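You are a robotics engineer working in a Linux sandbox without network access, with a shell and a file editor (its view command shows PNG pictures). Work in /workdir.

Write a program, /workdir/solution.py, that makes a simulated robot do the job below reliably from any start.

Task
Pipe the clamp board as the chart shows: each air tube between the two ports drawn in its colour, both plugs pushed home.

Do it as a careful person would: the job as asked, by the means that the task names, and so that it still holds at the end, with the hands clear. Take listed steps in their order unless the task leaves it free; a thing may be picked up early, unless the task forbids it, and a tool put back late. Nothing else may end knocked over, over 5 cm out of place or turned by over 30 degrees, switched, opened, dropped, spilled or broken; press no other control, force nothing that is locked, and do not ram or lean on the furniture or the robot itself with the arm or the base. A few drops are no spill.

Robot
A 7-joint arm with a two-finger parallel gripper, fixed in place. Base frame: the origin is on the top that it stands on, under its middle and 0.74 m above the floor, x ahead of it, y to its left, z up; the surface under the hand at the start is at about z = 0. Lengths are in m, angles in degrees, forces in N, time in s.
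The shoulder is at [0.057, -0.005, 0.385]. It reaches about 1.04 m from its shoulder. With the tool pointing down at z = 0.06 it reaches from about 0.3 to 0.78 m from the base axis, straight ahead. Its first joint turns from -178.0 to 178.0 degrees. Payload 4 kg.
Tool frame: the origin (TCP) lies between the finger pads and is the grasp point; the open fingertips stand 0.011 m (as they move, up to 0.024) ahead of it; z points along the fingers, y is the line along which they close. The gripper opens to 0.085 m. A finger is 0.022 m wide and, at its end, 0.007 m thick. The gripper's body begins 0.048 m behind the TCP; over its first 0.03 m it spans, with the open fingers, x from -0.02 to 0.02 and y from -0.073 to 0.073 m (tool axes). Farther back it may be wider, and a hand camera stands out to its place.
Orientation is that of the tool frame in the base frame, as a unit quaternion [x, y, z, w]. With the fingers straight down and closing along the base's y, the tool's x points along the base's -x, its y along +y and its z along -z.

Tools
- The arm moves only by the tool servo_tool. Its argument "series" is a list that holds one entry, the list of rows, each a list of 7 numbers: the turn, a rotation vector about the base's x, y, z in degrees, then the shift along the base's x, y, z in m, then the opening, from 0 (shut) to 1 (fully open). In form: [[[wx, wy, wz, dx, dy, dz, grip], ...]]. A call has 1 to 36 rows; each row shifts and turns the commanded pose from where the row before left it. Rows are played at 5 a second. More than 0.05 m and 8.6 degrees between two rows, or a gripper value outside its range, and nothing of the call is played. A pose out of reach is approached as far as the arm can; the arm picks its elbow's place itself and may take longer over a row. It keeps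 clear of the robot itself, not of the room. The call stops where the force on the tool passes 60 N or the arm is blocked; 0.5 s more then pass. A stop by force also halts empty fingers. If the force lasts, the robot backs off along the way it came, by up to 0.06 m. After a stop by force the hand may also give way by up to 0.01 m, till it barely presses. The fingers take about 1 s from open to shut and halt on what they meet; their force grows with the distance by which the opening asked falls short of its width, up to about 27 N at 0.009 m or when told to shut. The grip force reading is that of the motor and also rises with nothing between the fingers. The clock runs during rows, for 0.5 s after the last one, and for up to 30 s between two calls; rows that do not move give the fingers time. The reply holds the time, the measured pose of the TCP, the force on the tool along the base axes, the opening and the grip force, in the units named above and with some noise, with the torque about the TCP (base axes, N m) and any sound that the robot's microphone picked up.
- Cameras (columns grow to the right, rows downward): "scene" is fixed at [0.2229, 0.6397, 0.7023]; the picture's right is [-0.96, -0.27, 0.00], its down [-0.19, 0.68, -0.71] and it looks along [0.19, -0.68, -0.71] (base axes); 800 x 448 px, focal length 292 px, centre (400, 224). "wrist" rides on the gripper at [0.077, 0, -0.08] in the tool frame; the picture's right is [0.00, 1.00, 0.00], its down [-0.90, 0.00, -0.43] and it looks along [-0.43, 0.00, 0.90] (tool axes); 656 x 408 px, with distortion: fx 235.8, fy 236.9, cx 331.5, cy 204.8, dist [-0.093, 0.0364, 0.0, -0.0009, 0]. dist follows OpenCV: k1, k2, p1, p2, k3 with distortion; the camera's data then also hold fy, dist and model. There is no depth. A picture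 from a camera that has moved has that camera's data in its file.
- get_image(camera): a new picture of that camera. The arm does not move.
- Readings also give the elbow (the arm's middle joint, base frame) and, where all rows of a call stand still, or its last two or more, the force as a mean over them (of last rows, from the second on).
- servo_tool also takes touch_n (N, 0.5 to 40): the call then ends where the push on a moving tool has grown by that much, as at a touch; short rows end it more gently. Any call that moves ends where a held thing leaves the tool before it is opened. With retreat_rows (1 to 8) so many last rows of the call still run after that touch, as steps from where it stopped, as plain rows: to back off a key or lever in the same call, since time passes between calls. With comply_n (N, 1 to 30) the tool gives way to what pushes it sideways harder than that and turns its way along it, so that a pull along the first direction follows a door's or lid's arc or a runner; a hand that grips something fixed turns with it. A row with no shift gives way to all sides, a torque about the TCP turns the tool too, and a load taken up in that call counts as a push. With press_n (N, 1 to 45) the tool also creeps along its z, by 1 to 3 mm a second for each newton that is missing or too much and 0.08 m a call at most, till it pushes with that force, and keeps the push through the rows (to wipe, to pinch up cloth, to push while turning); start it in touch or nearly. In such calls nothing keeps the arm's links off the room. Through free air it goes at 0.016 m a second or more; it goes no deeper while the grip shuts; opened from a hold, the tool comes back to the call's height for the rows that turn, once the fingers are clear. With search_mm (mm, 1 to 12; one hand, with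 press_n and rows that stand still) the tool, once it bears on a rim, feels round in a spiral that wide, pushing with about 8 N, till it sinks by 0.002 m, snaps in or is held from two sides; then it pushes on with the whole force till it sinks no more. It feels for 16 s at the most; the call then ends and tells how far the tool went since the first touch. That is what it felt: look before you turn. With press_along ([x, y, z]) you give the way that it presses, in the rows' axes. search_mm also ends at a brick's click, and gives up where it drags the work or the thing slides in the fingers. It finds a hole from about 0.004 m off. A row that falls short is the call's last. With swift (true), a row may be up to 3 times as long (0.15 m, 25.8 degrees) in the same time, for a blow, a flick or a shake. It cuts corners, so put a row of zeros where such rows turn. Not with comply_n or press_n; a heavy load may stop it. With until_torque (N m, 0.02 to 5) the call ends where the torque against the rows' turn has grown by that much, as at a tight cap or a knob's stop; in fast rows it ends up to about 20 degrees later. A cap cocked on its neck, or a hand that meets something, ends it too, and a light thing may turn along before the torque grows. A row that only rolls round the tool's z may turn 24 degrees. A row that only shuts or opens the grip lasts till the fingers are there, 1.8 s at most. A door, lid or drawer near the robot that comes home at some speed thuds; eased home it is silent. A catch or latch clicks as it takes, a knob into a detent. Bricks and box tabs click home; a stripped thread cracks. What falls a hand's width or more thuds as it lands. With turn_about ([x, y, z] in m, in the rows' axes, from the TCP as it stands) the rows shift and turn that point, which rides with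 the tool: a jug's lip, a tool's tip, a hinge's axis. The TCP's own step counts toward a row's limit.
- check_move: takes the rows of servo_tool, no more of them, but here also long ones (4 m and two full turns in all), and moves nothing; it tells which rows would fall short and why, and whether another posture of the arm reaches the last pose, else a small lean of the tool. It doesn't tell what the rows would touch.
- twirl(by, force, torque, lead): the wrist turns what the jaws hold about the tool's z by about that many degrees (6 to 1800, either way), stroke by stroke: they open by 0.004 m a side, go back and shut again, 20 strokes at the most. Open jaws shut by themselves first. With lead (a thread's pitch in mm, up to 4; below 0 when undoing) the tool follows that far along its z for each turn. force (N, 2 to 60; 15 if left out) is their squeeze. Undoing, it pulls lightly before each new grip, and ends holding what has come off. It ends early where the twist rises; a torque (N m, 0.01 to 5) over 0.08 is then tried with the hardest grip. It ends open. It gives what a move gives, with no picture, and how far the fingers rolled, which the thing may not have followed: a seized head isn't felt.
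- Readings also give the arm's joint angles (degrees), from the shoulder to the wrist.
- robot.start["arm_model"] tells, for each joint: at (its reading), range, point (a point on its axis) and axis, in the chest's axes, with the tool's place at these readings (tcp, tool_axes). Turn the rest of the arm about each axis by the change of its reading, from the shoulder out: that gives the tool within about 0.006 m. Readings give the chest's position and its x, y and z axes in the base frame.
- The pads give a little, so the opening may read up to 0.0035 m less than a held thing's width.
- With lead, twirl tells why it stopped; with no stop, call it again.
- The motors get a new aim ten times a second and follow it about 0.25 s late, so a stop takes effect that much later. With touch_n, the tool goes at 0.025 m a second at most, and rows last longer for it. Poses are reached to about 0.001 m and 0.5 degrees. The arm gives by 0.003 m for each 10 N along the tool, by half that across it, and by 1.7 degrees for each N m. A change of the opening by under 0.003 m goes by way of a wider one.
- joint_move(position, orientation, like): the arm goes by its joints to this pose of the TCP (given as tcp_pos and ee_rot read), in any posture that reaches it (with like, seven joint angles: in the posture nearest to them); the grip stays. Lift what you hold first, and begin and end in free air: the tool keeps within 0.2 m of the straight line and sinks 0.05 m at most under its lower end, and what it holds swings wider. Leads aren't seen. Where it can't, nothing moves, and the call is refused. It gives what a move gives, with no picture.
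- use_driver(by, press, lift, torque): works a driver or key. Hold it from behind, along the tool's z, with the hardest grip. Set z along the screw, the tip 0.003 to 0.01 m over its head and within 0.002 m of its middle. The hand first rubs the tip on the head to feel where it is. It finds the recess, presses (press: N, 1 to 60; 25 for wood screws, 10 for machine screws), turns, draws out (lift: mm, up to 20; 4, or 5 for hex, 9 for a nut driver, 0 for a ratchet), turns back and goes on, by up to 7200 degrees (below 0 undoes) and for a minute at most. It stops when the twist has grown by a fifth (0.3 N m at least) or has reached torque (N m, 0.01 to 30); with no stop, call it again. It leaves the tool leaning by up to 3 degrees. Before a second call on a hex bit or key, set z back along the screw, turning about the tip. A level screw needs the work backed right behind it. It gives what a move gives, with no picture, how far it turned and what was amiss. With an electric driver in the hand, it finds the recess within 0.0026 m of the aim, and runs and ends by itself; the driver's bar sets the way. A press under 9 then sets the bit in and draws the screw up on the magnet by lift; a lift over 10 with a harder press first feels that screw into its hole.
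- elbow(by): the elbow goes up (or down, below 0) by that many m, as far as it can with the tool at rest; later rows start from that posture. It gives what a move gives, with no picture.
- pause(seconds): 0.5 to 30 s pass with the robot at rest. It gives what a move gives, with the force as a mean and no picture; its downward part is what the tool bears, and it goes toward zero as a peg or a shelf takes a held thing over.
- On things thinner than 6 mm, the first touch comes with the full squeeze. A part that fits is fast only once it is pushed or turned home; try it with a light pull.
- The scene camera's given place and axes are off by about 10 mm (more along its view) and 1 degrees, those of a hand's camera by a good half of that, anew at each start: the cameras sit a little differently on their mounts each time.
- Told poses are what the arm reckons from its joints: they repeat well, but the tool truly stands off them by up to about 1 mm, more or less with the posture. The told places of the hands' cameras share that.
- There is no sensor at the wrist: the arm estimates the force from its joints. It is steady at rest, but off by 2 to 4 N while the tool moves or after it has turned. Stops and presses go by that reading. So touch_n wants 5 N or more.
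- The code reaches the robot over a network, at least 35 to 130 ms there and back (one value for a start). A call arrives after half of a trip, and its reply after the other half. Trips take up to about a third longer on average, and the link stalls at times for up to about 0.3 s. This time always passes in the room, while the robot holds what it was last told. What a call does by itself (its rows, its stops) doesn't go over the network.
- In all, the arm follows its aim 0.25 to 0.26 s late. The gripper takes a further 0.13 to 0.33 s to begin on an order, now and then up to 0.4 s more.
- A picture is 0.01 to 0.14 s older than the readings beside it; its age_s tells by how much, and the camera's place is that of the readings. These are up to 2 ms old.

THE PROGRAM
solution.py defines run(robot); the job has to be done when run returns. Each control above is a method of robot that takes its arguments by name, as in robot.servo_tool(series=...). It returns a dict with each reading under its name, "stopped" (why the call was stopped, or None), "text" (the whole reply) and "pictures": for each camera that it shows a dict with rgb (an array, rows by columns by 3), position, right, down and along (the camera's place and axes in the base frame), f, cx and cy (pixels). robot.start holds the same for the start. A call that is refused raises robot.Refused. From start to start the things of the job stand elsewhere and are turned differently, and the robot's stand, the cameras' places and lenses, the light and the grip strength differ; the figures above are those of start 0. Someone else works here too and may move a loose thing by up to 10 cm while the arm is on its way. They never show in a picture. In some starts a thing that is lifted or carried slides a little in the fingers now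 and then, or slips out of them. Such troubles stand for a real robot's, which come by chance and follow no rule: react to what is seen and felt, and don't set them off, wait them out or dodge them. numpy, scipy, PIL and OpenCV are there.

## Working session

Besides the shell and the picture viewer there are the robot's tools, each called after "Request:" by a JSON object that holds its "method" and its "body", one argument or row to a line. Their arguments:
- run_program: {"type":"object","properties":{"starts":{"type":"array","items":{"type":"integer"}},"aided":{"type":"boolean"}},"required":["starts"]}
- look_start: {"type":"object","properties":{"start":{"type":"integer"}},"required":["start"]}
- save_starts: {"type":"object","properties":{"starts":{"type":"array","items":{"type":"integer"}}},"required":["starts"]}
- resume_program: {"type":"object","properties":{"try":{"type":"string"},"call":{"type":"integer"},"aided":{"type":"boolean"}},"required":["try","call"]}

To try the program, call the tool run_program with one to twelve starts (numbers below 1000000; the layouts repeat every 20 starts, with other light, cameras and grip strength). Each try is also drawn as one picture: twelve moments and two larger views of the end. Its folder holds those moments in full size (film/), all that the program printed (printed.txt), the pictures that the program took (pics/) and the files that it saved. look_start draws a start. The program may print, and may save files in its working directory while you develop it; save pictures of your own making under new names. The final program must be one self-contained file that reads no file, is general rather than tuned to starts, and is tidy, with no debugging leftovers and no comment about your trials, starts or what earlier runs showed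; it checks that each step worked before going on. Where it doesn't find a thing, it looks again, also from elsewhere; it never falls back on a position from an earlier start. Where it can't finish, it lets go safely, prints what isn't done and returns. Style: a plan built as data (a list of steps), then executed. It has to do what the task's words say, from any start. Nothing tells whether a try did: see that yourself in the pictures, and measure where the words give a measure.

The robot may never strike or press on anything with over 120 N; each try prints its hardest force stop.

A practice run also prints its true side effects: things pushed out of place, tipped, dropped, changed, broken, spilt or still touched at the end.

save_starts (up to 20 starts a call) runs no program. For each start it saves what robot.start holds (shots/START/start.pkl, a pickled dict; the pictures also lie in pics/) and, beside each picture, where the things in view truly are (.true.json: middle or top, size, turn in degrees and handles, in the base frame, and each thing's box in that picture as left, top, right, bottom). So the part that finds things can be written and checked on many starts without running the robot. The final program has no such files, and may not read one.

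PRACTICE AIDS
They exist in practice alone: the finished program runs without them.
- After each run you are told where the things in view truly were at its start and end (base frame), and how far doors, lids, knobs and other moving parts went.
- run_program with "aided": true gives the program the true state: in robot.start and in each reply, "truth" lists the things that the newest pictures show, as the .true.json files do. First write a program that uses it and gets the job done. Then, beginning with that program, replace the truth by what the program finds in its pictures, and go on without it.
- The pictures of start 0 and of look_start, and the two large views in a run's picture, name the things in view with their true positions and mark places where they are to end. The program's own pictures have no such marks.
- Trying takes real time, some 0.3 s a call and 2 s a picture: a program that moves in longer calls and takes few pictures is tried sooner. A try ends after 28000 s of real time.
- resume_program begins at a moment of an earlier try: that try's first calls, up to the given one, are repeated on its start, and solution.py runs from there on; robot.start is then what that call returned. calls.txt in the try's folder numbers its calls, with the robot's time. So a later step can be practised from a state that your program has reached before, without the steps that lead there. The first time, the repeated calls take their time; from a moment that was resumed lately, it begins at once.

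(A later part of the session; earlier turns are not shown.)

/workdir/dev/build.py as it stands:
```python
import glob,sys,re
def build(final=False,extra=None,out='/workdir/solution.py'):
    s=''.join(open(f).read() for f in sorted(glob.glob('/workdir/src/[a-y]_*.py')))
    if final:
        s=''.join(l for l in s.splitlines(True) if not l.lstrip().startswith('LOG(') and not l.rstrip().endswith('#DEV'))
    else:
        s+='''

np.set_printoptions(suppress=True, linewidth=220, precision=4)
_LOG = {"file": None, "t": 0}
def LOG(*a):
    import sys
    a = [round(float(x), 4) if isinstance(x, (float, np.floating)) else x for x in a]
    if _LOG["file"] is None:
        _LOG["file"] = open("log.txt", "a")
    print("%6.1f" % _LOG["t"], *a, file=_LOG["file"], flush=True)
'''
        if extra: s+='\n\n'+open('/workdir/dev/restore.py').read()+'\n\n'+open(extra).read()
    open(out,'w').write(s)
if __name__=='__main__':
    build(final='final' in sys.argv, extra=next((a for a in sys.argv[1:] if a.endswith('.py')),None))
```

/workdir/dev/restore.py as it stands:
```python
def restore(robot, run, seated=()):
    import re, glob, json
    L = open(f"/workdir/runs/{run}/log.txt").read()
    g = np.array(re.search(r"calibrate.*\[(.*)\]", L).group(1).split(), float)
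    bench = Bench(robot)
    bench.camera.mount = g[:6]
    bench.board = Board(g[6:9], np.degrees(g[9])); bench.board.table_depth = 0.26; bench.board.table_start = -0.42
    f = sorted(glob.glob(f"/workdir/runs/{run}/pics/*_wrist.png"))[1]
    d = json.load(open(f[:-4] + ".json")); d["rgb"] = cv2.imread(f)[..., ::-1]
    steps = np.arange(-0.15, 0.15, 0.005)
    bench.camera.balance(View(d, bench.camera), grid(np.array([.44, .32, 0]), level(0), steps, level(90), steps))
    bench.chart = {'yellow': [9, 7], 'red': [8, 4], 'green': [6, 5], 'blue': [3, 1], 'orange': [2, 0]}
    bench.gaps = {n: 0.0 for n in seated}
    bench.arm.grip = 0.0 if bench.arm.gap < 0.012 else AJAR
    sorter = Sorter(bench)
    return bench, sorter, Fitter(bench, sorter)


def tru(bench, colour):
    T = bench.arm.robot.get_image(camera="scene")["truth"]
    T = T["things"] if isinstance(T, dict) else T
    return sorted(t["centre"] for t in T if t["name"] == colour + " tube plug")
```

```bash
cd /workdir && cat src/c_board.py src/d_tubes.py && cat dev/rep.py && cat dev/util.py && cat dev/ed.py
```

```text
# ---------------------------------------------------------------- the board

class Board:
    """Where the row of ports stands."""

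    def __init__(self, origin, angle):
        self.origin, self.angle = np.array(origin, float), angle
        self.table_depth, self.table_start = 0.3, -0.45
        self.along, self.out = level(angle), level(angle + 90)
        self.axes = np.array([self.along, self.out, UP]).T
        self.ports = np.array([self.at(u, 0, PORT_HEIGHT) for u in PORT_SPACING])

    def at(self, u, v, z):
        return self.origin + self.axes @ [u, v, z]

    def local(self, points):
        return (points - self.origin) @ self.axes


def find_board(view):
    """Looks for ten blue collars in a row that are spaced as the ports are."""
    cell = 0.002
    steps = np.arange(-0.7, 0.7, cell)
    corner = np.array([*view.told_place[:2], PORT_HEIGHT])
    plane = grid(corner, level(0), steps, level(90), steps)
    blue = view.sample(view.tints["blue"], plane)
    spots = cv2.GaussianBlur(blue, (0, 0), 1.5) - cv2.GaussianBlur(blue, (0, 0), 5)
    near = ndimage.maximum_filter(spots, 3)
    peaks = np.argwhere((spots == ndimage.maximum_filter(spots, 7)) & (spots > 0.03))
    shares = PORT_SPACING / PORT_SPACING[-1]
    between = (shares[1:] + shares[:-1]) / 2
    best, best_score = None, 0.03
    for first, last in itertools.permutations(peaks, 2):
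        if abs(np.hypot(*(last - first)) * cell / PORT_SPACING[-1] - 1) > 0.07:
            continue
        on = near[tuple(np.rint(first + shares[:, None] * (last - first)).astype(int).T)]
        off = spots[tuple(np.rint(first + between[:, None] * (last - first)).astype(int).T)]
        score = np.sort(on)[:4].mean() - max(off.mean(), 0)
        if score > best_score:
            best, best_score = (plane[tuple(first)], plane[tuple(last)]), score
    if best is None:
        return None
    along = unit(best[1] - best[0])
    return Board((best[0] + best[1] - PORT_SPACING[-1] * along) / 2 - PORT_HEIGHT * UP, heading(along))


def find_bores(view, board, reach):
    """Finds the dark bores in their blue collars, as (port number, pixel)."""
    cell = 0.0003
    ring = np.hypot(*np.mgrid[-20:21, -20:21]) * cell
    collar, bore = (ring > 0.0042) & (ring < 0.0055), (ring > 0.002) & (ring < 0.0038)
    kernel = collar / collar.sum() - bore / bore.sum()
    steps = np.arange(-reach - 0.006, reach + 0.006, cell)
    offsets = grid(np.zeros(3), board.along, steps, UP, steps)
    blue = view.rgb[..., 2] - 0.5 * view.rgb[..., 0]
    scores = {}
    for number, port in enumerate(board.ports):
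        sight = view.pose()[0] - port
        if np.linalg.norm(sight) < 0.26 and unit(sight) @ board.out > 0.45 and view.shows(port, 15):
            score = cv2.filter2D(view.sample(blue, port + offsets), -1, kernel)
            scores[number] = score * (np.linalg.norm(offsets, axis=-1) < reach)
    if not scores:
        return []
    total = sum(ndimage.maximum_filter(np.maximum(score, 0) ** 2, 7) for score in scores.values())
    total = cv2.GaussianBlur(total, (0, 0), 3)
    common = offsets[np.unravel_index(total.argmax(), total.shape)]
    found = []
    for number, score in scores.items():
        score = score * (np.linalg.norm(offsets - common, axis=-1) < 0.004)
        if score.max() > 15:
            offset = offsets[np.unravel_index(score.argmax(), score.shape)]
            found.append((number, view.project(board.ports[number] + offset)))
    return found


def calibrate(camera, views, board):
    """Fits the camera's mount and the board's pose to the bores in the views."""
    def errors(guess):
        camera.mount = guess[:6]
        ports = Board(guess[6:9], np.degrees(guess[9])).ports
        misses = [view.project(ports[number]) - pixel for view, number, pixel in sightings]
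        return np.concatenate(misses + [guess[:3] * 40, guess[3:6] * 20])

    guess = np.r_[camera.mount, board.origin, np.radians(board.angle)]
    for reach in (0.022, 0.008, 0.003):
        sightings = [(view, *bore) for view in views for bore in find_bores(view, board, reach)]
        fit = least_squares(errors, guess, loss="soft_l1", f_scale=0.3, x_scale=0.005)
        guess = fit.x
        camera.mount = guess[:6]
        board = Board(guess[6:9], np.degrees(guess[9]))
    good = np.sum(np.linalg.norm(fit.fun[:-6].reshape(-1, 2), axis=1) < 0.8)
    LOG("calibrate", len(sightings), good, np.median(abs(fit.fun[:-6])), guess)
    if good < 16:
        camera.mount = np.zeros(6)
        raise Trouble("the ports' bores were not seen clearly")
    return board


def read_chart(view, board):
    """Reads the row of coloured dots on the chart, as {colour: its two port numbers}."""
    cell = 0.001
    slope = unit(0.2 * UP - 0.13 * board.out)
    sheet = grid(board.at(0, -0.08, 0.116), board.along, np.arange(0.015, 0.425, cell),
                 slope, np.arange(0, 0.25, cell))
    dots = []
    for colour in HUES:
        tint = cv2.GaussianBlur(view.sample(view.tints[colour], sheet), (0, 0), 3.5)
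        for _ in range(2):
            row, column = np.unravel_index(tint.argmax(), tint.shape)
            dots.append((column * cell, row * cell, colour))
            cv2.circle(tint, (int(column), int(row)), 18, 0, -1)
    dots.sort()
    places = np.array([dot[:2] for dot in dots])
    line = np.polyfit(PORT_SPACING, places, 1)
    if np.abs(np.outer(PORT_SPACING, line[0]) + line[1] - places).max() > 0.008:
        return None
    return {colour: [n for n, dot in enumerate(dots) if dot[2] == colour] for colour in HUES}


def table_edge(view, start, way, width):
    """How far the table reaches in that way, along a strip of that width."""
    outs = np.arange(0.1, 0.4, 0.002)
    strip = grid(start, np.cross(way, UP), np.arange(-width / 2, width / 2, 0.005), way, outs)
    bare = ndimage.median_filter(view.sample(view.rgb, strip), (21, 1, 1))
    shade = np.log(np.median(bare, axis=1) + 5)
    change = np.linalg.norm(shade[4:] - shade[:-4], axis=1)
    edges = np.flatnonzero((change > 0.15) & (change == ndimage.maximum_filter(change, 7)))
    return outs[edges[0] + 2] if len(edges) else outs[-1]


# ---------------------------------------------------------------- tubes

class Tube:
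    """A tube's middle line, as if it lay on the table, from its near end to its far end."""

    STEP = 0.004

    def __init__(self, colour, points, view):
        self.colour, self.points, self.view = colour, points, view
        self.length = self.STEP * (len(points) - 1)
        self.tangents = unit(ndimage.gaussian_filter1d(np.gradient(points, axis=0), 2.5, axis=0))
        stem = np.arange(1, 4)[:, None] * self.STEP
        self.outline = np.vstack([points[0] - stem * self.tangents[2], points,
                                  points[-1] + stem * self.tangents[-3]])

    def plugs(self):
        return [Plug(self.points[end], unit(self.points[end] - self.points[inner])) for end, inner in ((0, 7), (-1, -8))]

    def distance(self, points):
        return cKDTree(self.outline[:, :2]).query(points[..., :2])[0]

    def hidden_by(self, other):
        """The length over which the other tube's colour shows on this one's line."""
        line = respace(self.outline, 0.001)
        shown = self.view.sample(self.view.tints[other.colour], line) > 0.2
        return 0.001 * np.sum(shown & (other.distance(line) < 0.008))

    def lies_under(self, other):
        return self.hidden_by(other) > other.hidden_by(self) + 0.0015


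def respace(points, step):
    run = np.r_[0, np.cumsum(np.linalg.norm(np.diff(points, axis=0), axis=1))]
    marks = np.linspace(0, run[-1], max(2, round(run[-1] / step) + 1))
    return np.array([np.interp(marks, run, column) for column in points.T]).T


def trace(points):
    """The longest smooth line through a cloud of points, bridging short gaps."""
    cells, member = np.unique(np.rint(points / 0.004), axis=0, return_inverse=True)
    weight = np.bincount(member.ravel())
    nodes = np.array([np.bincount(member.ravel(), column) for column in points.T]).T / weight[:, None]
    tree = cKDTree(nodes)
    links = tree.sparse_distance_matrix(tree, 0.07).tocsr()
    links.data *= 1 + links.data / 0.03
    group = csgraph.connected_components(links)[1]
    start = np.flatnonzero(group == np.bincount(group, weight).argmax())[0]
    for _ in range(2):
        way, before = csgraph.dijkstra(links, indices=start, return_predecessors=True)
        start = np.where(np.isfinite(way), way, -1).argmax()
    chain = [start]
    while before[chain[-1]] >= 0:
        chain.append(before[chain[-1]])
    line = respace(nodes[chain], Tube.STEP)
    if len(line) < 15:
        return None
    around = cKDTree(points).query_ball_point(line, 0.009)
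    middle = np.array([points[near].mean(axis=0) for near in around if len(near) > 8])
    if len(middle) < 12:
        return None
    middle = ndimage.gaussian_filter1d(respace(middle[1:-1], Tube.STEP), 1.2, axis=0, mode="nearest")
    ends = []
    for last, inner in ((middle[0], middle[min(5, len(middle) - 1)]), (middle[-1], middle[-6:][0])):
        way = unit(last - inner)
        near = points[np.linalg.norm(points - last, axis=1) < 0.02]
        ends.append(last + way * np.max((near - last) @ way, initial=1e-4))
    return respace(np.vstack([ends[0], middle, ends[1]]), Tube.STEP)


def find_colours(view, board, colours, height):
    """For each colour, the places at that height in front of the board where the view shows it."""
    cell = 0.0015
    plane = grid(board.at(0, 0, height), board.along, np.arange(board.table_start + 0.01, 0.85, cell),
                 board.out, np.arange(PLATE_FACE, board.table_depth - 0.002, cell))
    eye = view.pose()[0]
    sight = board.local(plane + (eye - plane) * (0.042 - height) / (eye[2] - height))
    behind_ports = (sight[..., 1] < 0.004) & (sight[..., 0] > -0.04) & (sight[..., 0] < 0.56)
    plain = ndimage.grey_opening(view.sample(view.saturation, plane), 21) < 0.15
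    found = {}
    for colour in colours:
        mask = (view.sample(view.tints[colour], plane) > 0.24) & plain & ~behind_ports
        patches = ndimage.label(mask)[0]
        found[colour] = plane[mask & (np.bincount(patches.ravel())[patches] > 30)]
    return found


def find_tubes(view, board, colours):
    """Traces the tubes that the view shows in front of the board."""
    tubes = {}
    for colour, points in find_colours(view, board, colours, 0.004).items():
        line = trace(points) if len(points) else None
        if line is not None and len(line) > 12:
            tubes[colour] = Tube(colour, line[::1 if (line[-1] - line[0]) @ board.along > 0 else -1], view)
    return tubes
import sys,re,glob,numpy as np
sys.path.insert(0,'/workdir/dev')
from util import truth
np.set_printoptions(suppress=True,precision=3,linewidth=200)
for r in sorted(glob.glob(f'/workdir/runs/{sys.argv[1]}_*')):
    s=int(r.split('start')[1]); L=open(r+'/log.txt').read().splitlines()
    last={}; mv=[]; T=truth(s)
    for c in ('red','orange','yellow','green','blue'):
        m=[t['centre'][:2] for t in T if t['name']==c+' air tube']
        if m: last[c]=np.array(m[0])-[.26,.23]
    for l in L:
        m=re.search(r'option (\w+) len (\S+) \[(.*?)\]',l)
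        if m and float(m[2])>.38:
            p=np.array(m[3].split(),float)[2:4]
            if m[1] in last and np.linalg.norm(p-last[m[1]])>.015: mv.append((l.split()[0],m[1],np.round(p-last[m[1]],3).tolist()))
            last[m[1]]=p
        m=re.search(r' (move|free) (\w+)',l)
        if m: last.pop(m[2],None)
        if ' rake ' in l or 'PLUG IN' in l: last={}
    n=lambda k:sum(k in l for l in L)
    ih=np.array([re.search(r'\[(.*?)\]',l)[1].split() for l in L if 'in hand' in l],float).reshape(-1,3)*1000
    tv=[float(re.search(r'\[(.*?)\]',l)[1].split()[1]) for l in L if ' tail ' in l and '[' in l]
    d1=[float(l.split()[2]) for l in L if ' depth ' in l and len(l.split())==3]
    d2=[float(l.split()[2]) for l in L if ' depth ' in l and len(l.split())>3]
    F=max(np.linalg.norm(eval(re.search(r'F (\[.*?\])',l)[1])) for l in L if '      at' in l)
    print(s,'moves',n(' move ')-n('a move'),'rake',n(' rake '),'free',n(' free '),'slip',n('TROUBLE') and sum('left the tool' in l and 'TROUBLE' in l for l in L),'trouble',n('TROUBLE'),'search',n(' search '),'nosnap',sum(' depth ' in l and 'None' in l for l in L),
      'inhand',len(ih) and (round(float(ih[:,0].min()),1),round(float(ih[:,0].max()),1)),'tailv',tv and (min(tv),max(tv)),'d1',d1 and min(d1),'d2',d2 and (min(d2),max(d2)),'F',round(F),mv or '')
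import json,glob,os,sys,numpy as np,cv2,pickle
sys.path.insert(0,'/workdir/dev'); sys.path.insert(0,'/workdir')
from mont import mont
np.set_printoptions(suppress=True,linewidth=200,precision=4)
def load(f):
    d=json.load(open(f[:-4]+'.json')); d={k:(np.array(v) if isinstance(v,list) else v) for k,v in d.items()}
    d['rgb']=cv2.imread(f)[...,::-1].copy(); d['file']=f; return d
def pics(run,cam='wrist'):
    return [load(f) for f in sorted(glob.glob(f'/workdir/runs/{run}/pics/*_{cam}.png'))]
def truth(s): return json.load(open(f'/workdir/shots/{s%20}/pics/000_scene.true.json'))['things']
S7=[1,2,4,5,9,11,12,14,15,17]
def sol():
    import build,importlib
    build.build(out='/workdir/dev/soldev.py')
    import soldev; soldev._LOG['file']=sys.stdout
    return soldev
COL={'red':(0,0,255),'orange':(0,140,255),'yellow':(0,220,220),'green':(0,160,0),'blue':(255,60,0)}
def draw(v,tubes,k=1):
    im=cv2.resize(np.clip(v.rgb,0,255).astype('u1')[...,::-1],None,fx=k,fy=k,interpolation=cv2.INTER_CUBIC)
    for t in tubes.values():
        uv=((v.project(t.points)+.5)*k-.5)
        cv2.polylines(im,[np.rint(uv*16).astype('i4')],False,(0,0,0),1,cv2.LINE_AA,4)
        for e in uv[[0,-1]]: cv2.circle(im,tuple(np.rint(e).astype(int).tolist()),5,COL[t.colour],1)
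    return im
def surveys(run,lo=0,hi=9999,which=None,cols=4,scale=0.75):
    P=[p for p in pics(run) if abs(p['position'][2]-0.32)<0.01 and lo<=int(p['file'].split('/')[-1].split('_')[0])<=hi and (which is None or (p['position'][0]>0.45)==which)]
    mont([p['rgb'][:300,:,::-1] for p in P],cols=cols,scale=scale,labels=[p['file'].split('/')[-1].split('_')[0] for p in P])
def sub(f,a,b):
    s=open('/workdir/src/'+f).read(); assert s.count(a)==1,(f,a,s.count(a)); open('/workdir/src/'+f,'w').write(s.replace(a,b))
def between(f,a,b,new):
    s=open('/workdir/src/'+f).read(); i=s.index(a); j=s.index(b,i) if b else len(s); open('/workdir/src/'+f,'w').write(s[:i]+new+s[j:])
```

Request:
{"method": "resume_program", "body": {
  "try": "016_start34",
  "call": 423,
  "aided": true
}}

```text
start 34: the program ran to its end; ended at 781 s after 76 calls; force stops 0; side effects: none; picture: runs/018_start34/film.png
truly, at the start (base frame, m): green air tube middle [0.629, 0.415, 0.004]; green tube plug middle [0.815, 0.392, 0.005], turned -93.0 degrees; green tube plug middle [0.445, 0.445, 0.005], turned 77.0 degrees; red air tube middle [0.252, 0.414, 0.004]; red tube plug middle [0.436, 0.383, 0.005], turned -97.0 degrees; red tube plug middle [0.069, 0.454, 0.005], turned 72.0 degrees; orange air tube middle [0.692, 0.301, 0.004]; orange tube plug middle [0.872, 0.252, 0.005], turned -101.0 degrees; orange tube plug middle [0.514, 0.358, 0.005], turned 69.0 degrees; yellow air tube middle [0.281, 0.229, 0.004]; yellow tube plug middle [0.468, 0.234, 0.005], turned -84.0 degrees; yellow tube plug middle [0.094, 0.232, 0.005], turned 85.0 degrees; blue air tube middle [0.729, 0.251, 0.004]; blue tube plug middle [0.91, 0.203, 0.005], turned -102.0 degrees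; blue tube plug middle [0.551, 0.306, 0.005], turned 71.0 degrees
truly, at the end (base frame, m): green air tube middle [0.558, 0.338, 0.046]; green tube plug middle [0.59, 0.238, 0.05], turned 180.0 degrees; green tube plug middle [0.53, 0.238, 0.05], turned 180.0 degrees; red air tube middle [0.59, 0.326, 0.044]; red tube plug middle [0.69, 0.238, 0.05], turned -179.0 degrees; red tube plug middle [0.49, 0.238, 0.05], turned 179.0 degrees; orange air tube middle [0.099, 0.305, 0.004]; orange tube plug middle [0.286, 0.318, 0.005], turned -89.0 degrees; orange tube plug middle [-0.088, 0.298, 0.005], turned 93.0 degrees; yellow air tube middle [0.68, 0.336, 0.04]; yellow tube plug middle [0.73, 0.238, 0.05], turned 1.0 degrees; yellow tube plug middle [0.63, 0.238, 0.05], turned 1.0 degrees; blue air tube middle [0.348, 0.371, 0.022]; blue tube plug middle [0.45, 0.238, 0.05], turned 180.0 degrees; blue tube plug middle [0.181, 0.438, 0.005], turned 81.0 degrees
None 0.007710018558073946
x: the plug is not home.
```

Request:
{"method": "resume_program", "body": {
  "try": "008_start5",
  "call": 187,
  "aided": true
}}

```text
start 5: the program ran to its end; ended at 329 s after 43 calls; force stops 0; side effects: none; picture: runs/019_start5/film.png
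truly, at the start (base frame, m): green air tube middle [0.743, 0.415, 0.004]; green tube plug middle [0.928, 0.394, 0.005], turned -93.0 degrees; green tube plug middle [0.558, 0.445, 0.005], turned 77.0 degrees; red air tube middle [0.141, 0.328, 0.004]; red tube plug middle [0.325, 0.295, 0.005], turned -97.0 degrees; red tube plug middle [-0.041, 0.369, 0.005], turned 72.0 degrees; orange air tube middle [0.627, 0.256, 0.004]; orange tube plug middle [0.814, 0.264, 0.005], turned -83.0 degrees; orange tube plug middle [0.44, 0.256, 0.005], turned 86.0 degrees; yellow air tube middle [0.296, 0.366, 0.004]; yellow tube plug middle [0.482, 0.388, 0.005], turned -79.0 degrees; yellow tube plug middle [0.11, 0.351, 0.005], turned 91.0 degrees; blue air tube middle [0.625, 0.299, 0.004]; blue tube plug middle [0.812, 0.291, 0.005], turned -90.0 degrees; blue tube plug middle [0.439, 0.316, 0.005], turned 83.0 degrees
truly, at the end (base frame, m): green air tube middle [0.187, 0.385, 0.004]; green tube plug middle [0.374, 0.389, 0.005], turned -90.0 degrees; green tube plug middle [0.0, 0.381, 0.005], turned 94.0 degrees; red air tube middle [0.166, 0.336, 0.004]; red tube plug middle [0.353, 0.329, 0.005], turned -96.0 degrees; red tube plug middle [-0.021, 0.333, 0.005], turned 95.0 degrees; orange air tube middle [0.627, 0.256, 0.004]; orange tube plug middle [0.814, 0.264, 0.005], turned -83.0 degrees; orange tube plug middle [0.44, 0.256, 0.005], turned 86.0 degrees; yellow air tube middle [0.68, 0.336, 0.04]; yellow tube plug middle [0.73, 0.238, 0.05], turned -173.0 degrees; yellow tube plug middle [0.63, 0.238, 0.05], turned 177.0 degrees; blue air tube middle [0.162, 0.415, 0.004]; blue tube plug middle [0.349, 0.407, 0.005], turned 89.0 degrees; blue tube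 plug middle [-0.025, 0.418, 0.005], turned -93.0 degrees
[[0.73, 0.238, 0.05]]
```

```bash
cd /workdir && grep -v "      at" runs/018_start34/log.txt | cut -c1-220; echo; grep -v "      at" runs/019_start5/log.txt | cut -c1-260; python3 dev/build.py
```

```text
 662.4 PLUG IN blue 3
 667.2    option orange len 0.4 [-0.359   0.0835 -0.1604  0.0944  0.0385  0.0929] cost -0.1482 (4, 'rake') []
 667.2    option blue len 0.396 [-0.3322  0.1017 -0.1319  0.1087  0.0643  0.1003] cost -0.3725 (-1, 'rake') []
 667.2 rake [(array([-0.1359,  0.1074,  0.0263]), 90, -35), (array([-0.1359,  0.1233,  0.0263]), 90, -10)]
 689.1    option blue len 0.396 [-0.3321  0.1246 -0.132   0.1362  0.0641  0.1241] cost 0.6275 (0, 'move_tube') []
 689.1    option orange len 0.4 [-0.359   0.0823 -0.1602  0.0943  0.0387  0.0949] cost -0.1482 (0, 'move_tube') []
 698.4 move orange held 0.2 from -0.1596 0.0943 to -0.164 0.03 0.0741
 713.9    option blue len 0.396 [-0.3321  0.1247 -0.132   0.1358  0.0641  0.1241] cost 0.6275 (0, 'move_tube') []
 722.8 move blue held 0.2 from -0.1314 0.1367 to -0.104 0.09 0.1862
 742.9 plug blue [0.0917 0.1944 0.0041] [ 0.9999 -0.0063 -0.0098] 0.0
 756.8 in hand [-0.0006 -0.0002 -0.    ] [-1.      0.0039 -0.0062] 0.0139
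 759.9 depth 0.0061
 765.5 inspect blue 3 [-0.0003  0.0043 -0.    ] 0.0
 765.5 TROUBLE x the plug is not home
 766.8 PLUG IN blue 3
 777.5 depth 0.0141 snap
 780.7 inspect blue 3 [-0.0003 -0.0016 -0.    ] 0.0029

 262.5 PLUG IN yellow 7
 267.4 tail yellow [0.4249 0.2583 0.004 ] 109.7305 0.288
 267.4 rake [(array([0.4892, 0.2245, 0.0272]), 34, 24), (array([0.4501, 0.2258, 0.027 ]), 35, 17), (array([0.4119, 0.2197, 0.0264]), 36, 11), (array([0.3757, 0.2063, 0.0255]), 37, 4), (array([0.3419, 0.1853, 0.0248]), 38, 0), (array([0.3116, 0.1572, 0.0248]), 
 296.0 tail yellow [0.1936 0.2199 0.004 ] 167.7064 0.416
 303.2 plug yellow [0.1955 0.2181 0.0033] [-0.9811  0.1911 -0.0297] 0.0005
 320.0 in hand [-0.0004  0.0008  0.    ] [-0.9995  0.0308  0.0078] 0.0105
 323.1 depth 0.0061
 325.5 depth 0.0139 snap
 328.5 inspect yellow 7 [-0.0003 -0.0014 -0.    ] 0.0036
```

Request:
{"method": "run_program", "body": {
  "starts": [57,44,54,21,25,27,28,29,32,38,39,56]
}}

```text
start 57: the program ran to its end; ended at 1224 s after 755 calls; force stops 0; side effects: none; picture: runs/020_start57/film.png
truly, at the start (base frame, m): green air tube middle [0.796, 0.334, 0.006]; green tube plug middle [0.973, 0.283, 0.005], turned 68.0 degrees; green tube plug middle [0.641, 0.432, 0.005], turned 137.0 degrees; red air tube middle [0.357, 0.271, 0.004]; red tube plug middle [0.544, 0.264, 0.005], turned -89.0 degrees; red tube plug middle [0.171, 0.286, 0.005], turned 80.0 degrees; orange air tube middle [0.752, 0.351, 0.004]; orange tube plug middle [0.938, 0.351, 0.005], turned -92.0 degrees; orange tube plug middle [0.565, 0.356, 0.005], turned 75.0 degrees; yellow air tube middle [0.301, 0.205, 0.007]; yellow tube plug middle [0.479, 0.247, 0.005], turned 96.0 degrees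; yellow tube plug middle [0.15, 0.109, 0.026], turned -43.0 degrees; blue air tube middle [0.707, 0.28, 0.004]; blue tube plug middle [0.89, 0.24, 0.005], turned -99.0 degrees; blue tube plug middle [0.526, 0.327, 0.005], turned 73.0 degrees
truly, at the end (base frame, m): green air tube middle [0.558, 0.338, 0.047]; green tube plug middle [0.59, 0.238, 0.05], turned -180.0 degrees; green tube plug middle [0.53, 0.238, 0.05], turned -180.0 degrees; red air tube middle [0.59, 0.327, 0.044]; red tube plug middle [0.69, 0.238, 0.05], turned -180.0 degrees; red tube plug middle [0.49, 0.238, 0.05], turned 180.0 degrees; orange air tube middle [0.335, 0.333, 0.044]; orange tube plug middle [0.41, 0.238, 0.05], turned -179.0 degrees; orange tube plug middle [0.26, 0.238, 0.05], turned -179.0 degrees; yellow air tube middle [0.682, 0.336, 0.038]; yellow tube plug middle [0.73, 0.238, 0.05], turned -179.0 degrees; yellow tube plug middle [0.63, 0.238, 0.05], turned 178.0 degrees; blue air tube middle [0.395, 0.335, 0.042]; blue tube plug middle [0.45, 0.238, 0.05], turned 177.0 degrees; blue tube plug middle [0.34, 0.238, 0.05], turned -2.0 degrees
Plugging the orange tube into port 3: a move stopped: stopped in row 8: the held thing left the tool; the commanded pose is now the measured one.
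All tubes are plugged in as the chart shows.

start 44: the program ran to its end; ended at 798 s after 497 calls; force stops 0; side effects: none; picture: runs/020_start44/film.png
truly, at the start (base frame, m): green air tube middle [0.723, 0.426, 0.004]; green tube plug middle [0.91, 0.426, 0.005], turned -86.0 degrees; green tube plug middle [0.536, 0.434, 0.005], turned 84.0 degrees; red air tube middle [0.217, 0.437, 0.004]; red tube plug middle [0.404, 0.449, 0.005], turned -83.0 degrees; red tube plug middle [0.03, 0.434, 0.005], turned 85.0 degrees; orange air tube middle [0.73, 0.281, 0.004]; orange tube plug middle [0.906, 0.346, 0.005], turned -59.0 degrees; orange tube plug middle [0.552, 0.222, 0.005], turned 104.0 degrees; yellow air tube middle [0.266, 0.256, 0.004]; yellow tube plug middle [0.453, 0.241, 0.005], turned -90.0 degrees; yellow tube plug middle [0.081, 0.28, 0.005], turned 79.0 degrees; blue air tube middle [0.735, 0.233, 0.006]; blue tube plug middle [0.585, 0.337, 0.005], turned 49.0 degrees
truly, at the end (base frame, m): green air tube middle [0.56, 0.337, 0.046]; green tube plug middle [0.59, 0.238, 0.05], turned 21.0 degrees; green tube plug middle [0.53, 0.238, 0.05], turned -1.0 degrees; red air tube middle [0.59, 0.326, 0.043]; red tube plug middle [0.69, 0.238, 0.05], turned -179.0 degrees; red tube plug middle [0.49, 0.238, 0.05], turned 179.0 degrees; orange air tube middle [0.335, 0.333, 0.046]; orange tube plug middle [0.41, 0.238, 0.05], turned -180.0 degrees; orange tube plug middle [0.26, 0.238, 0.05], turned -180.0 degrees; yellow air tube middle [0.679, 0.336, 0.04]; yellow tube plug middle [0.73, 0.238, 0.05], turned 180.0 degrees; yellow tube plug middle [0.63, 0.238, 0.05], turned -178.0 degrees; blue air tube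 middle [0.395, 0.335, 0.041]; blue tube plug middle [0.45, 0.238, 0.05], turned 140.0 degrees; blue tube plug middle [0.34, 0.238, 0.05], turned -3.0 degrees
All tubes are plugged in as the chart shows.

start 54: the program ran to its end; ended at 787 s after 496 calls; force stops 0; side effects: none; picture: runs/020_start54/film.png
truly, at the start (base frame, m): green air tube middle [0.63, 0.414, 0.004]; green tube plug middle [0.445, 0.445, 0.005], turned 77.0 degrees; red air tube middle [0.252, 0.414, 0.004]; red tube plug middle [0.436, 0.383, 0.005], turned -97.0 degrees; red tube plug middle [0.069, 0.454, 0.005], turned 72.0 degrees; orange air tube middle [0.692, 0.301, 0.004]; orange tube plug middle [0.872, 0.252, 0.005], turned -101.0 degrees; orange tube plug middle [0.514, 0.358, 0.005], turned 68.0 degrees; yellow air tube middle [0.281, 0.229, 0.004]; yellow tube plug middle [0.468, 0.234, 0.005], turned -84.0 degrees; yellow tube plug middle [0.094, 0.232, 0.005], turned 85.0 degrees; blue air tube middle [0.73, 0.25, 0.004]; blue tube plug middle [0.91, 0.203, 0.005], turned -102.0 degrees; blue tube plug middle [0.551, 0.306, 0.005], turned 71.0 degrees
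truly, at the end (base frame, m): green air tube middle [0.559, 0.338, 0.044]; green tube plug middle [0.59, 0.238, 0.05], turned -179.0 degrees; green tube plug middle [0.53, 0.238, 0.05], turned -180.0 degrees; red air tube middle [0.59, 0.326, 0.043]; red tube plug middle [0.69, 0.238, 0.05], turned 155.0 degrees; red tube plug middle [0.49, 0.238, 0.05], turned -4.0 degrees; orange air tube middle [0.335, 0.333, 0.043]; orange tube plug middle [0.41, 0.238, 0.05], turned 142.0 degrees; orange tube plug middle [0.26, 0.238, 0.05], turned -5.0 degrees; yellow air tube middle [0.68, 0.335, 0.039]; yellow tube plug middle [0.73, 0.238, 0.05], turned 2.0 degrees; yellow tube plug middle [0.63, 0.238, 0.05], turned -1.0 degrees; blue air tube middle [0.395, 0.335, 0.039]; blue tube plug middle [0.45, 0.238, 0.05], turned 1.0 degrees; blue tube plug middle [0.34, 0.238, 0.05], turned -1.0 degrees
All tubes are plugged in as the chart shows.

start 21: the program ran to its end; ended at 719 s after 467 calls; force stops 0; side effects: none; picture: runs/020_start21/film.png
truly, at the start (base frame, m): green air tube middle [0.75, 0.393, 0.004]; green tube plug middle [0.563, 0.392, 0.005], turned 87.0 degrees; red air tube middle [0.179, 0.367, 0.004]; red tube plug middle [0.358, 0.423, 0.005], turned -69.0 degrees; red tube plug middle [-0.002, 0.319, 0.005], turned 99.0 degrees; orange air tube middle [0.648, 0.367, 0.004]; orange tube plug middle [0.834, 0.346, 0.005], turned -92.0 degrees; orange tube plug middle [0.463, 0.396, 0.005], turned 77.0 degrees; yellow air tube middle [0.266, 0.283, 0.004]; yellow tube plug middle [0.452, 0.308, 0.005], turned -78.0 degrees; yellow tube plug middle [0.08, 0.267, 0.005], turned 91.0 degrees; blue air tube middle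 [0.67, 0.277, 0.004]; blue tube plug middle [0.857, 0.289, 0.005], turned -83.0 degrees; blue tube plug middle [0.483, 0.274, 0.005], turned 89.0 degrees
truly, at the end (base frame, m): green air tube middle [0.558, 0.338, 0.044]; green tube plug middle [0.59, 0.238, 0.05], turned 180.0 degrees; green tube plug middle [0.53, 0.238, 0.05], turned -180.0 degrees; red air tube middle [0.59, 0.326, 0.042]; red tube plug middle [0.69, 0.238, 0.05], turned -177.0 degrees; red tube plug middle [0.49, 0.238, 0.05], turned 180.0 degrees; orange air tube middle [0.335, 0.333, 0.047]; orange tube plug middle [0.41, 0.238, 0.05], turned -180.0 degrees; orange tube plug middle [0.26, 0.238, 0.05], turned -180.0 degrees; yellow air tube middle [0.68, 0.335, 0.039]; yellow tube plug middle [0.73, 0.238, 0.05], turned 179.0 degrees; yellow tube plug middle [0.63, 0.238, 0.05], turned -4.0 degrees; blue air tube middle [0.394, 0.337, 0.046]; blue tube plug middle [0.45, 0.24, 0.05], turned 180.0 degrees; blue tube plug middle [0.34, 0.238, 0.05], turned -180.0 degrees
All tubes are plugged in as the chart shows.

start 25: the program ran to its end; ended at 674 s after 438 calls; force stops 0; side effects: none; picture: runs/020_start25/film.png
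truly, at the start (base frame, m): green air tube middle [0.743, 0.415, 0.004]; green tube plug middle [0.928, 0.394, 0.005], turned -93.0 degrees; green tube plug middle [0.558, 0.445, 0.005], turned 77.0 degrees; red air tube middle [0.141, 0.328, 0.004]; red tube plug middle [0.325, 0.295, 0.005], turned -97.0 degrees; red tube plug middle [-0.041, 0.369, 0.005], turned 72.0 degrees; orange air tube middle [0.627, 0.256, 0.004]; orange tube plug middle [0.814, 0.264, 0.005], turned -83.0 degrees; orange tube plug middle [0.44, 0.256, 0.005], turned 86.0 degrees; yellow air tube middle [0.296, 0.366, 0.004]; yellow tube plug middle [0.482, 0.388, 0.005], turned -79.0 degrees; yellow tube plug middle [0.11, 0.351, 0.005], turned 91.0 degrees; blue air tube middle [0.625, 0.299, 0.004]; blue tube plug middle [0.812, 0.291, 0.005], turned -90.0 degrees; blue tube plug middle [0.439, 0.316, 0.005], turned 83.0 degrees
truly, at the end (base frame, m): green air tube middle [0.561, 0.337, 0.045]; green tube plug middle [0.59, 0.238, 0.05], turned 1.0 degrees; green tube plug middle [0.53, 0.238, 0.05], turned -1.0 degrees; red air tube middle [0.59, 0.326, 0.042]; red tube plug middle [0.69, 0.238, 0.05], turned -179.0 degrees; red tube plug middle [0.49, 0.238, 0.05], turned 180.0 degrees; orange air tube middle [0.335, 0.333, 0.043]; orange tube plug middle [0.41, 0.238, 0.05], turned 1.0 degrees; orange tube plug middle [0.26, 0.238, 0.05], turned -1.0 degrees; yellow air tube middle [0.68, 0.335, 0.038]; yellow tube plug middle [0.73, 0.238, 0.05], turned 1.0 degrees; yellow tube plug middle [0.63, 0.238, 0.05], turned 0.0 degrees; blue air tube middle [0.395, 0.335, 0.04]; blue tube plug middle [0.45, 0.238, 0.05], turned 1.0 degrees; blue tube plug middle [0.34, 0.238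, 0.05], turned 0.0 degrees
All tubes are plugged in as the chart shows.

start 27: the program ran to its end; ended at 743 s after 532 calls; force stops 0; side effects: clamp yellow tube a on the floor; clamp yellow tube b on the floor; picture: runs/020_start27/film.png
truly, at the start (base frame, m): green air tube middle [0.747, 0.422, 0.004]; green tube plug middle [0.932, 0.396, 0.005], turned -94.0 degrees; green tube plug middle [0.563, 0.456, 0.005], turned 76.0 degrees; red air tube middle [0.157, 0.372, 0.004]; red tube plug middle [0.344, 0.357, 0.005], turned -91.0 degrees; red tube plug middle [-0.028, 0.395, 0.005], turned 77.0 degrees; orange air tube middle [0.703, 0.277, 0.004]; orange tube plug middle [0.89, 0.281, 0.005], turned -84.0 degrees; orange tube plug middle [0.516, 0.28, 0.005], turned 85.0 degrees; yellow air tube middle [0.248, 0.316, 0.004]; yellow tube plug middle [0.43, 0.36, 0.005], turned -72.0 degrees; yellow tube plug middle [0.064, 0.281, 0.005], turned 97.0 degrees; blue air tube middle [0.626, 0.351, 0.004]; blue tube plug middle [0.808, 0.395, 0.005], turned -73.0 degrees; blue tube plug middle [0.442, 0.316, 0.005], turned 99.0 degrees
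truly, at the end (base frame, m): green air tube middle [0.558, 0.338, 0.044]; green tube plug middle [0.59, 0.238, 0.05], turned -178.0 degrees; green tube plug middle [0.53, 0.238, 0.05], turned 180.0 degrees; red air tube middle [0.59, 0.326, 0.042]; red tube plug middle [0.69, 0.238, 0.05], turned -179.0 degrees; red tube plug middle [0.49, 0.238, 0.05], turned 180.0 degrees; orange air tube middle [0.335, 0.333, 0.044]; orange tube plug middle [0.41, 0.238, 0.05], turned 180.0 degrees; orange tube plug middle [0.26, 0.238, 0.05], turned 180.0 degrees; yellow air tube middle [0.238, 0.539, -0.736]; blue air tube middle [0.395, 0.336, 0.04]; blue tube plug middle [0.45, 0.238, 0.05], turned -174.0 degrees; blue tube plug middle [0.34, 0.238, 0.05], turned 177.0 degrees
Plugging the yellow tube into port 10: the tube is not to be seen.
Plugging the yellow tube into port 10: the tube is not to be seen.
Plugging the yellow tube into port 10: the tube is not to be seen.
Plugging the yellow tube into port 10: the tube is not to be seen.
Plugging the yellow tube into port 10: the tube is not to be seen.
Plugging the yellow tube into port 10: the tube is not to be seen.
Plugging the yellow tube into port 8: the tube is not to be seen.
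Plugging the yellow tube into port 8: the tube is not to be seen.
Plugging the yellow tube into port 8: the tube is not to be seen.
Plugging the yellow tube into port 8: the tube is not to be seen.
Plugging the yellow tube into port 8: the tube is not to be seen.
Plugging the yellow tube into port 8: the tube is not to be seen.
Plugging the yellow tube into port 10: the tube is not to be seen.
Plugging the yellow tube into port 10: the tube is not to be seen.
Plugging the yellow tube into port 10: the tube is not to be seen.
Plugging the yellow tube into port 10: the tube is not to be seen.
Plugging the yellow tube into port 10: the tube is not to be seen.
Plugging the yellow tube into port 10: the tube is not to be seen.
Plugging the yellow tube into port 8: the tube is not to be seen.
Plugging the yellow tube into port 8: the tube is not to be seen.
Plugging the yellow tube into port 8: the tube is not to be seen.
Plugging the yellow tube into port 8: the tube is not to be seen.
Plugging the yellow tube into port 8: the tube is not to be seen.
Plugging the yellow tube into port 8: the tube is not to be seen.
Not done: yellow tube at port 10, yellow tube at port 8.

start 28: the program ran to its end; ended at 774 s after 482 calls; force stops 0; side effects: none; picture: runs/020_start28/film.png
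truly, at the start (base frame, m): green air tube middle [0.721, 0.443, 0.004]; green tube plug middle [0.908, 0.454, 0.005], turned -83.0 degrees; green tube plug middle [0.534, 0.441, 0.005], turned 87.0 degrees; red air tube middle [0.215, 0.428, 0.004]; red tube plug middle [0.401, 0.417, 0.005], turned -90.0 degrees; red tube plug middle [0.028, 0.446, 0.005], turned 79.0 degrees; orange air tube middle [0.766, 0.367, 0.004]; orange tube plug middle [0.952, 0.349, 0.005], turned -91.0 degrees; orange tube plug middle [0.58, 0.393, 0.005], turned 78.0 degrees; yellow air tube middle [0.347, 0.297, 0.004]; yellow tube plug middle [0.529, 0.34, 0.005], turned -72.0 degrees; yellow tube plug middle [0.163, 0.263, 0.005], turned 97.0 degrees; blue air tube middle [0.779, 0.264, 0.004]; blue tube plug middle [0.965, 0.241, 0.005], turned -94.0 degrees; blue tube plug middle [0.595, 0.294, 0.005], turned 79.0 degrees
truly, at the end (base frame, m): green air tube middle [0.56, 0.337, 0.045]; green tube plug middle [0.59, 0.238, 0.05], turned 179.0 degrees; green tube plug middle [0.53, 0.238, 0.05], turned -176.0 degrees; red air tube middle [0.59, 0.326, 0.043]; red tube plug middle [0.69, 0.238, 0.05], turned -169.0 degrees; red tube plug middle [0.49, 0.238, 0.05], turned 177.0 degrees; orange air tube middle [0.335, 0.333, 0.046]; orange tube plug middle [0.41, 0.238, 0.05], turned 180.0 degrees; orange tube plug middle [0.26, 0.238, 0.05], turned -180.0 degrees; yellow air tube middle [0.68, 0.336, 0.04]; yellow tube plug middle [0.73, 0.238, 0.05], turned 171.0 degrees; yellow tube plug middle [0.63, 0.238, 0.05], turned -2.0 degrees; blue air tube middle [0.395, 0.336, 0.04]; blue tube plug middle [0.45, 0.238, 0.05], turned -172.0 degrees; blue tube plug middle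 [0.34, 0.238, 0.05], turned 180.0 degrees
All tubes are plugged in as the chart shows.

start 29: the program ran to its end; ended at 733 s after 475 calls; force stops 0; side effects: none; picture: runs/020_start29/film.png
truly, at the start (base frame, m): green air tube middle [0.61, 0.326, 0.006]; green tube plug middle [0.776, 0.407, 0.005], turned -59.0 degrees; green tube plug middle [0.43, 0.281, 0.005], turned 100.0 degrees; red air tube middle [0.325, 0.413, 0.004]; red tube plug middle [0.511, 0.427, 0.005], turned -82.0 degrees; red tube plug middle [0.138, 0.406, 0.005], turned 86.0 degrees; orange air tube middle [0.634, 0.437, 0.004]; orange tube plug middle [0.821, 0.443, 0.005], turned -84.0 degrees; orange tube plug middle [0.447, 0.438, 0.005], turned 86.0 degrees; yellow air tube middle [0.22, 0.339, 0.004]; yellow tube plug middle [0.407, 0.344, 0.005], turned -84.0 degrees; yellow tube plug middle [0.033, 0.342, 0.005], turned 85.0 degrees; blue air tube middle [0.678, 0.33, 0.004]; blue tube plug middle [0.862, 0.297, 0.005], turned -105.0 degrees; blue tube plug middle [0.492, 0.352, 0.005], turned 82.0 degrees
truly, at the end (base frame, m): green air tube middle [0.561, 0.337, 0.047]; green tube plug middle [0.59, 0.238, 0.05], turned 8.0 degrees; green tube plug middle [0.53, 0.238, 0.05], turned -1.0 degrees; red air tube middle [0.59, 0.326, 0.044]; red tube plug middle [0.69, 0.238, 0.05], turned -179.0 degrees; red tube plug middle [0.49, 0.238, 0.05], turned -180.0 degrees; orange air tube middle [0.335, 0.333, 0.043]; orange tube plug middle [0.41, 0.238, 0.05], turned -147.0 degrees; orange tube plug middle [0.26, 0.238, 0.05], turned -179.0 degrees; yellow air tube middle [0.68, 0.336, 0.039]; yellow tube plug middle [0.73, 0.238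, 0.05], turned -175.0 degrees; yellow tube plug middle [0.63, 0.238, 0.05], turned -178.0 degrees; blue air tube middle [0.395, 0.335, 0.04]; blue tube plug middle [0.45, 0.238, 0.05], turned 92.0 degrees; blue tube plug middle [0.34, 0.238, 0.05], turned -1.0 degrees
Plugging the yellow tube into port 8: a move stopped: stopped in row 8: the held thing left the tool; the commanded pose is now the measured one.
Plugging the red tube into port 9: a move stopped: stopped in row 14: the held thing left the tool; the commanded pose is now the measured one.
All tubes are plugged in as the chart shows.

start 32: the program ran to its end; ended at 734 s after 477 calls; force stops 0; side effects: none; picture: runs/020_start32/film.png
truly, at the start (base frame, m): green air tube middle [0.598, 0.444, 0.004]; green tube plug middle [0.784, 0.457, 0.005], turned -82.0 degrees; green tube plug middle [0.411, 0.44, 0.005], turned 88.0 degrees; red air tube middle [0.169, 0.286, 0.004]; red tube plug middle [0.353, 0.318, 0.005], turned -77.0 degrees; red tube plug middle [-0.017, 0.262, 0.005], turned 92.0 degrees; orange air tube middle [0.629, 0.254, 0.004]; orange tube plug middle [0.816, 0.271, 0.005], turned -79.0 degrees; orange tube plug middle [0.443, 0.241, 0.005], turned 91.0 degrees; yellow air tube middle [0.329, 0.342, 0.004]; yellow tube plug middle [0.515, 0.361, 0.005], turned -80.0 degrees; yellow tube plug middle [0.143, 0.331, 0.005], turned 90.0 degrees; blue air tube middle [0.743, 0.328, 0.004]; blue tube plug middle [0.926, 0.35, 0.005], turned 100.0 degrees; blue tube plug middle [0.559, 0.352, 0.005], turned -67.0 degrees
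truly, at the end (base frame, m): green air tube middle [0.559, 0.338, 0.046]; green tube plug middle [0.59, 0.238, 0.05], turned 180.0 degrees; green tube plug middle [0.53, 0.238, 0.05], turned -180.0 degrees; red air tube middle [0.59, 0.326, 0.044]; red tube plug middle [0.69, 0.238, 0.05], turned -19.0 degrees; red tube plug middle [0.49, 0.238, 0.05], turned 179.0 degrees; orange air tube middle [0.335, 0.333, 0.044]; orange tube plug middle [0.41, 0.238, 0.05], turned -174.0 degrees; orange tube plug middle [0.26, 0.238, 0.05], turned -1.0 degrees; yellow air tube middle [0.68, 0.335, 0.04]; yellow tube plug middle [0.73, 0.238, 0.05], turned 16.0 degrees; yellow tube plug middle [0.63, 0.238, 0.05], turned -2.0 degrees; blue air tube middle [0.395, 0.335, 0.04]; blue tube plug middle [0.45, 0.238, 0.05], turned -151.0 degrees; blue tube plug middle [0.34, 0.238, 0.05], turned 179.0 degrees
All tubes are plugged in as the chart shows.

start 38: the program ran to its end; ended at 642 s after 433 calls; force stops 0; side effects: none; picture: runs/020_start38/film.png
truly, at the start (base frame, m): green air tube middle [0.714, 0.449, 0.004]; green tube plug middle [0.9, 0.458, 0.005], turned -83.0 degrees; green tube plug middle [0.527, 0.448, 0.005], turned 86.0 degrees; red air tube middle [0.176, 0.34, 0.004]; red tube plug middle [0.362, 0.318, 0.005], turned -78.0 degrees; red tube plug middle [-0.007, 0.376, 0.005], turned -25.0 degrees; orange air tube middle [0.649, 0.263, 0.004]; orange tube plug middle [0.836, 0.26, 0.005], turned -86.0 degrees; orange tube plug middle [0.462, 0.274, 0.005], turned 83.0 degrees; yellow air tube middle [0.284, 0.357, 0.006]; yellow tube plug middle [0.461, 0.414, 0.005], turned 105.0 degrees; yellow tube plug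 middle [0.119, 0.271, 0.005], turned -55.0 degrees; blue air tube middle [0.644, 0.362, 0.004]; blue tube plug middle [0.829, 0.392, 0.005], turned -78.0 degrees; blue tube plug middle [0.458, 0.34, 0.005], turned 95.0 degrees
truly, at the end (base frame, m): green air tube middle [0.559, 0.338, 0.045]; green tube plug middle [0.59, 0.238, 0.05], turned -180.0 degrees; green tube plug middle [0.53, 0.238, 0.05], turned -179.0 degrees; red air tube middle [0.59, 0.326, 0.043]; red tube plug middle [0.69, 0.238, 0.05], turned -180.0 degrees; red tube plug middle [0.49, 0.238, 0.05], turned 179.0 degrees; orange air tube middle [0.335, 0.333, 0.044]; orange tube plug middle [0.41, 0.238, 0.05], turned -180.0 degrees; orange tube plug middle [0.26, 0.238, 0.05], turned 180.0 degrees; yellow air tube middle [0.68, 0.335, 0.039]; yellow tube plug middle [0.73, 0.238, 0.05], turned 4.0 degrees; yellow tube plug middle [0.63, 0.238, 0.05], turned 0.0 degrees; blue air tube middle [0.395, 0.335, 0.039]; blue tube plug middle [0.45, 0.238, 0.05], turned 1.0 degrees; blue tube plug middle [0.34, 0.238, 0.05], turned -1.0 degrees
All tubes are plugged in as the chart shows.

start 39: the program ran to its end; ended at 657 s after 435 calls; force stops 0; side effects: none; picture: runs/020_start39/film.png
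truly, at the start (base frame, m): green air tube middle [0.69, 0.442, 0.004]; green tube plug middle [0.877, 0.456, 0.005], turned -82.0 degrees; green tube plug middle [0.503, 0.437, 0.005], turned 88.0 degrees; red air tube middle [0.363, 0.308, 0.006]; red tube plug middle [0.536, 0.24, 0.005], turned 55.0 degrees; red tube plug middle [0.209, 0.41, 0.005], turned 140.0 degrees; orange air tube middle [0.716, 0.381, 0.004]; orange tube plug middle [0.902, 0.397, 0.005], turned -81.0 degrees; orange tube plug middle [0.529, 0.373, 0.005], turned 89.0 degrees; yellow air tube middle [0.204, 0.344, 0.004]; yellow tube plug middle [0.39, 0.334, 0.005], turned 7.0 degrees; yellow tube plug middle [0.018, 0.365, 0.005], turned 76.0 degrees; blue air tube middle [0.742, 0.275, 0.004]; blue tube plug middle [0.924, 0.236, 0.005], turned -99.0 degrees; blue tube plug middle [0.561, 0.323, 0.005], turned 73.0 degrees
truly, at the end (base frame, m): green air tube middle [0.559, 0.338, 0.048]; green tube plug middle [0.59, 0.238, 0.05], turned -179.0 degrees; green tube plug middle [0.53, 0.238, 0.05], turned 180.0 degrees; red air tube middle [0.59, 0.327, 0.046]; red tube plug middle [0.69, 0.238, 0.05], turned -179.0 degrees; red tube plug middle [0.49, 0.238, 0.05], turned -128.0 degrees; orange air tube middle [0.335, 0.333, 0.047]; orange tube plug middle [0.41, 0.238, 0.05], turned 180.0 degrees; orange tube plug middle [0.26, 0.238, 0.05], turned 180.0 degrees; yellow air tube middle [0.679, 0.336, 0.043]; yellow tube plug middle [0.73, 0.238, 0.05], turned 180.0 degrees; yellow tube plug middle [0.63, 0.238, 0.05], turned -180.0 degrees; blue air tube middle [0.395, 0.336, 0.045]; blue tube plug middle [0.45, 0.238, 0.05], turned 180.0 degrees; blue tube plug middle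 [0.34, 0.238, 0.05], turned -180.0 degrees
All tubes are plugged in as the chart shows.

start 56: the program ran to its end; ended at 735 s after 456 calls; force stops 0; side effects: none; picture: runs/020_start56/film.png
truly, at the start (base frame, m): green air tube middle [0.685, 0.439, 0.004]; green tube plug middle [0.871, 0.423, 0.005], turned -91.0 degrees; green tube plug middle [0.499, 0.463, 0.005], turned 79.0 degrees; red air tube middle [0.251, 0.396, 0.004]; red tube plug middle [0.436, 0.372, 0.005], turned -94.0 degrees; red tube plug middle [0.067, 0.428, 0.005], turned 74.0 degrees; orange air tube middle [0.777, 0.327, 0.004]; orange tube plug middle [0.962, 0.302, 0.005], turned -93.0 degrees; orange tube plug middle [0.592, 0.36, 0.005], turned 76.0 degrees; yellow air tube middle [0.172, 0.232, 0.004]; yellow tube plug middle [0.359, 0.226, 0.005], turned -87.0 degrees; yellow tube plug middle [-0.014, 0.246, 0.005], turned 82.0 degrees; blue air tube middle [0.68, 0.221, 0.004]; blue tube plug middle [0.862, 0.179, 0.005], turned -100.0 degrees; blue tube plug middle [0.5, 0.271, 0.005], turned 72.0 degrees
truly, at the end (base frame, m): green air tube middle [0.56, 0.337, 0.044]; green tube plug middle [0.59, 0.238, 0.05], turned 1.0 degrees; green tube plug middle [0.53, 0.238, 0.05], turned -1.0 degrees; red air tube middle [0.59, 0.326, 0.041]; red tube plug middle [0.69, 0.238, 0.05], turned -83.0 degrees; red tube plug middle [0.49, 0.238, 0.05], turned 180.0 degrees; orange air tube middle [0.335, 0.333, 0.046]; orange tube plug middle [0.41, 0.238, 0.05], turned 180.0 degrees; orange tube plug middle [0.26, 0.238, 0.05], turned -179.0 degrees; yellow air tube middle [0.68, 0.335, 0.038]; yellow tube plug middle [0.73, 0.238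, 0.05], turned 1.0 degrees; yellow tube plug middle [0.63, 0.238, 0.05], turned -1.0 degrees; blue air tube middle [0.395, 0.336, 0.04]; blue tube plug middle [0.45, 0.238, 0.05], turned -126.0 degrees; blue tube plug middle [0.34, 0.238, 0.05], turned 178.0 degrees
All tubes are plugged in as the chart shows.
```

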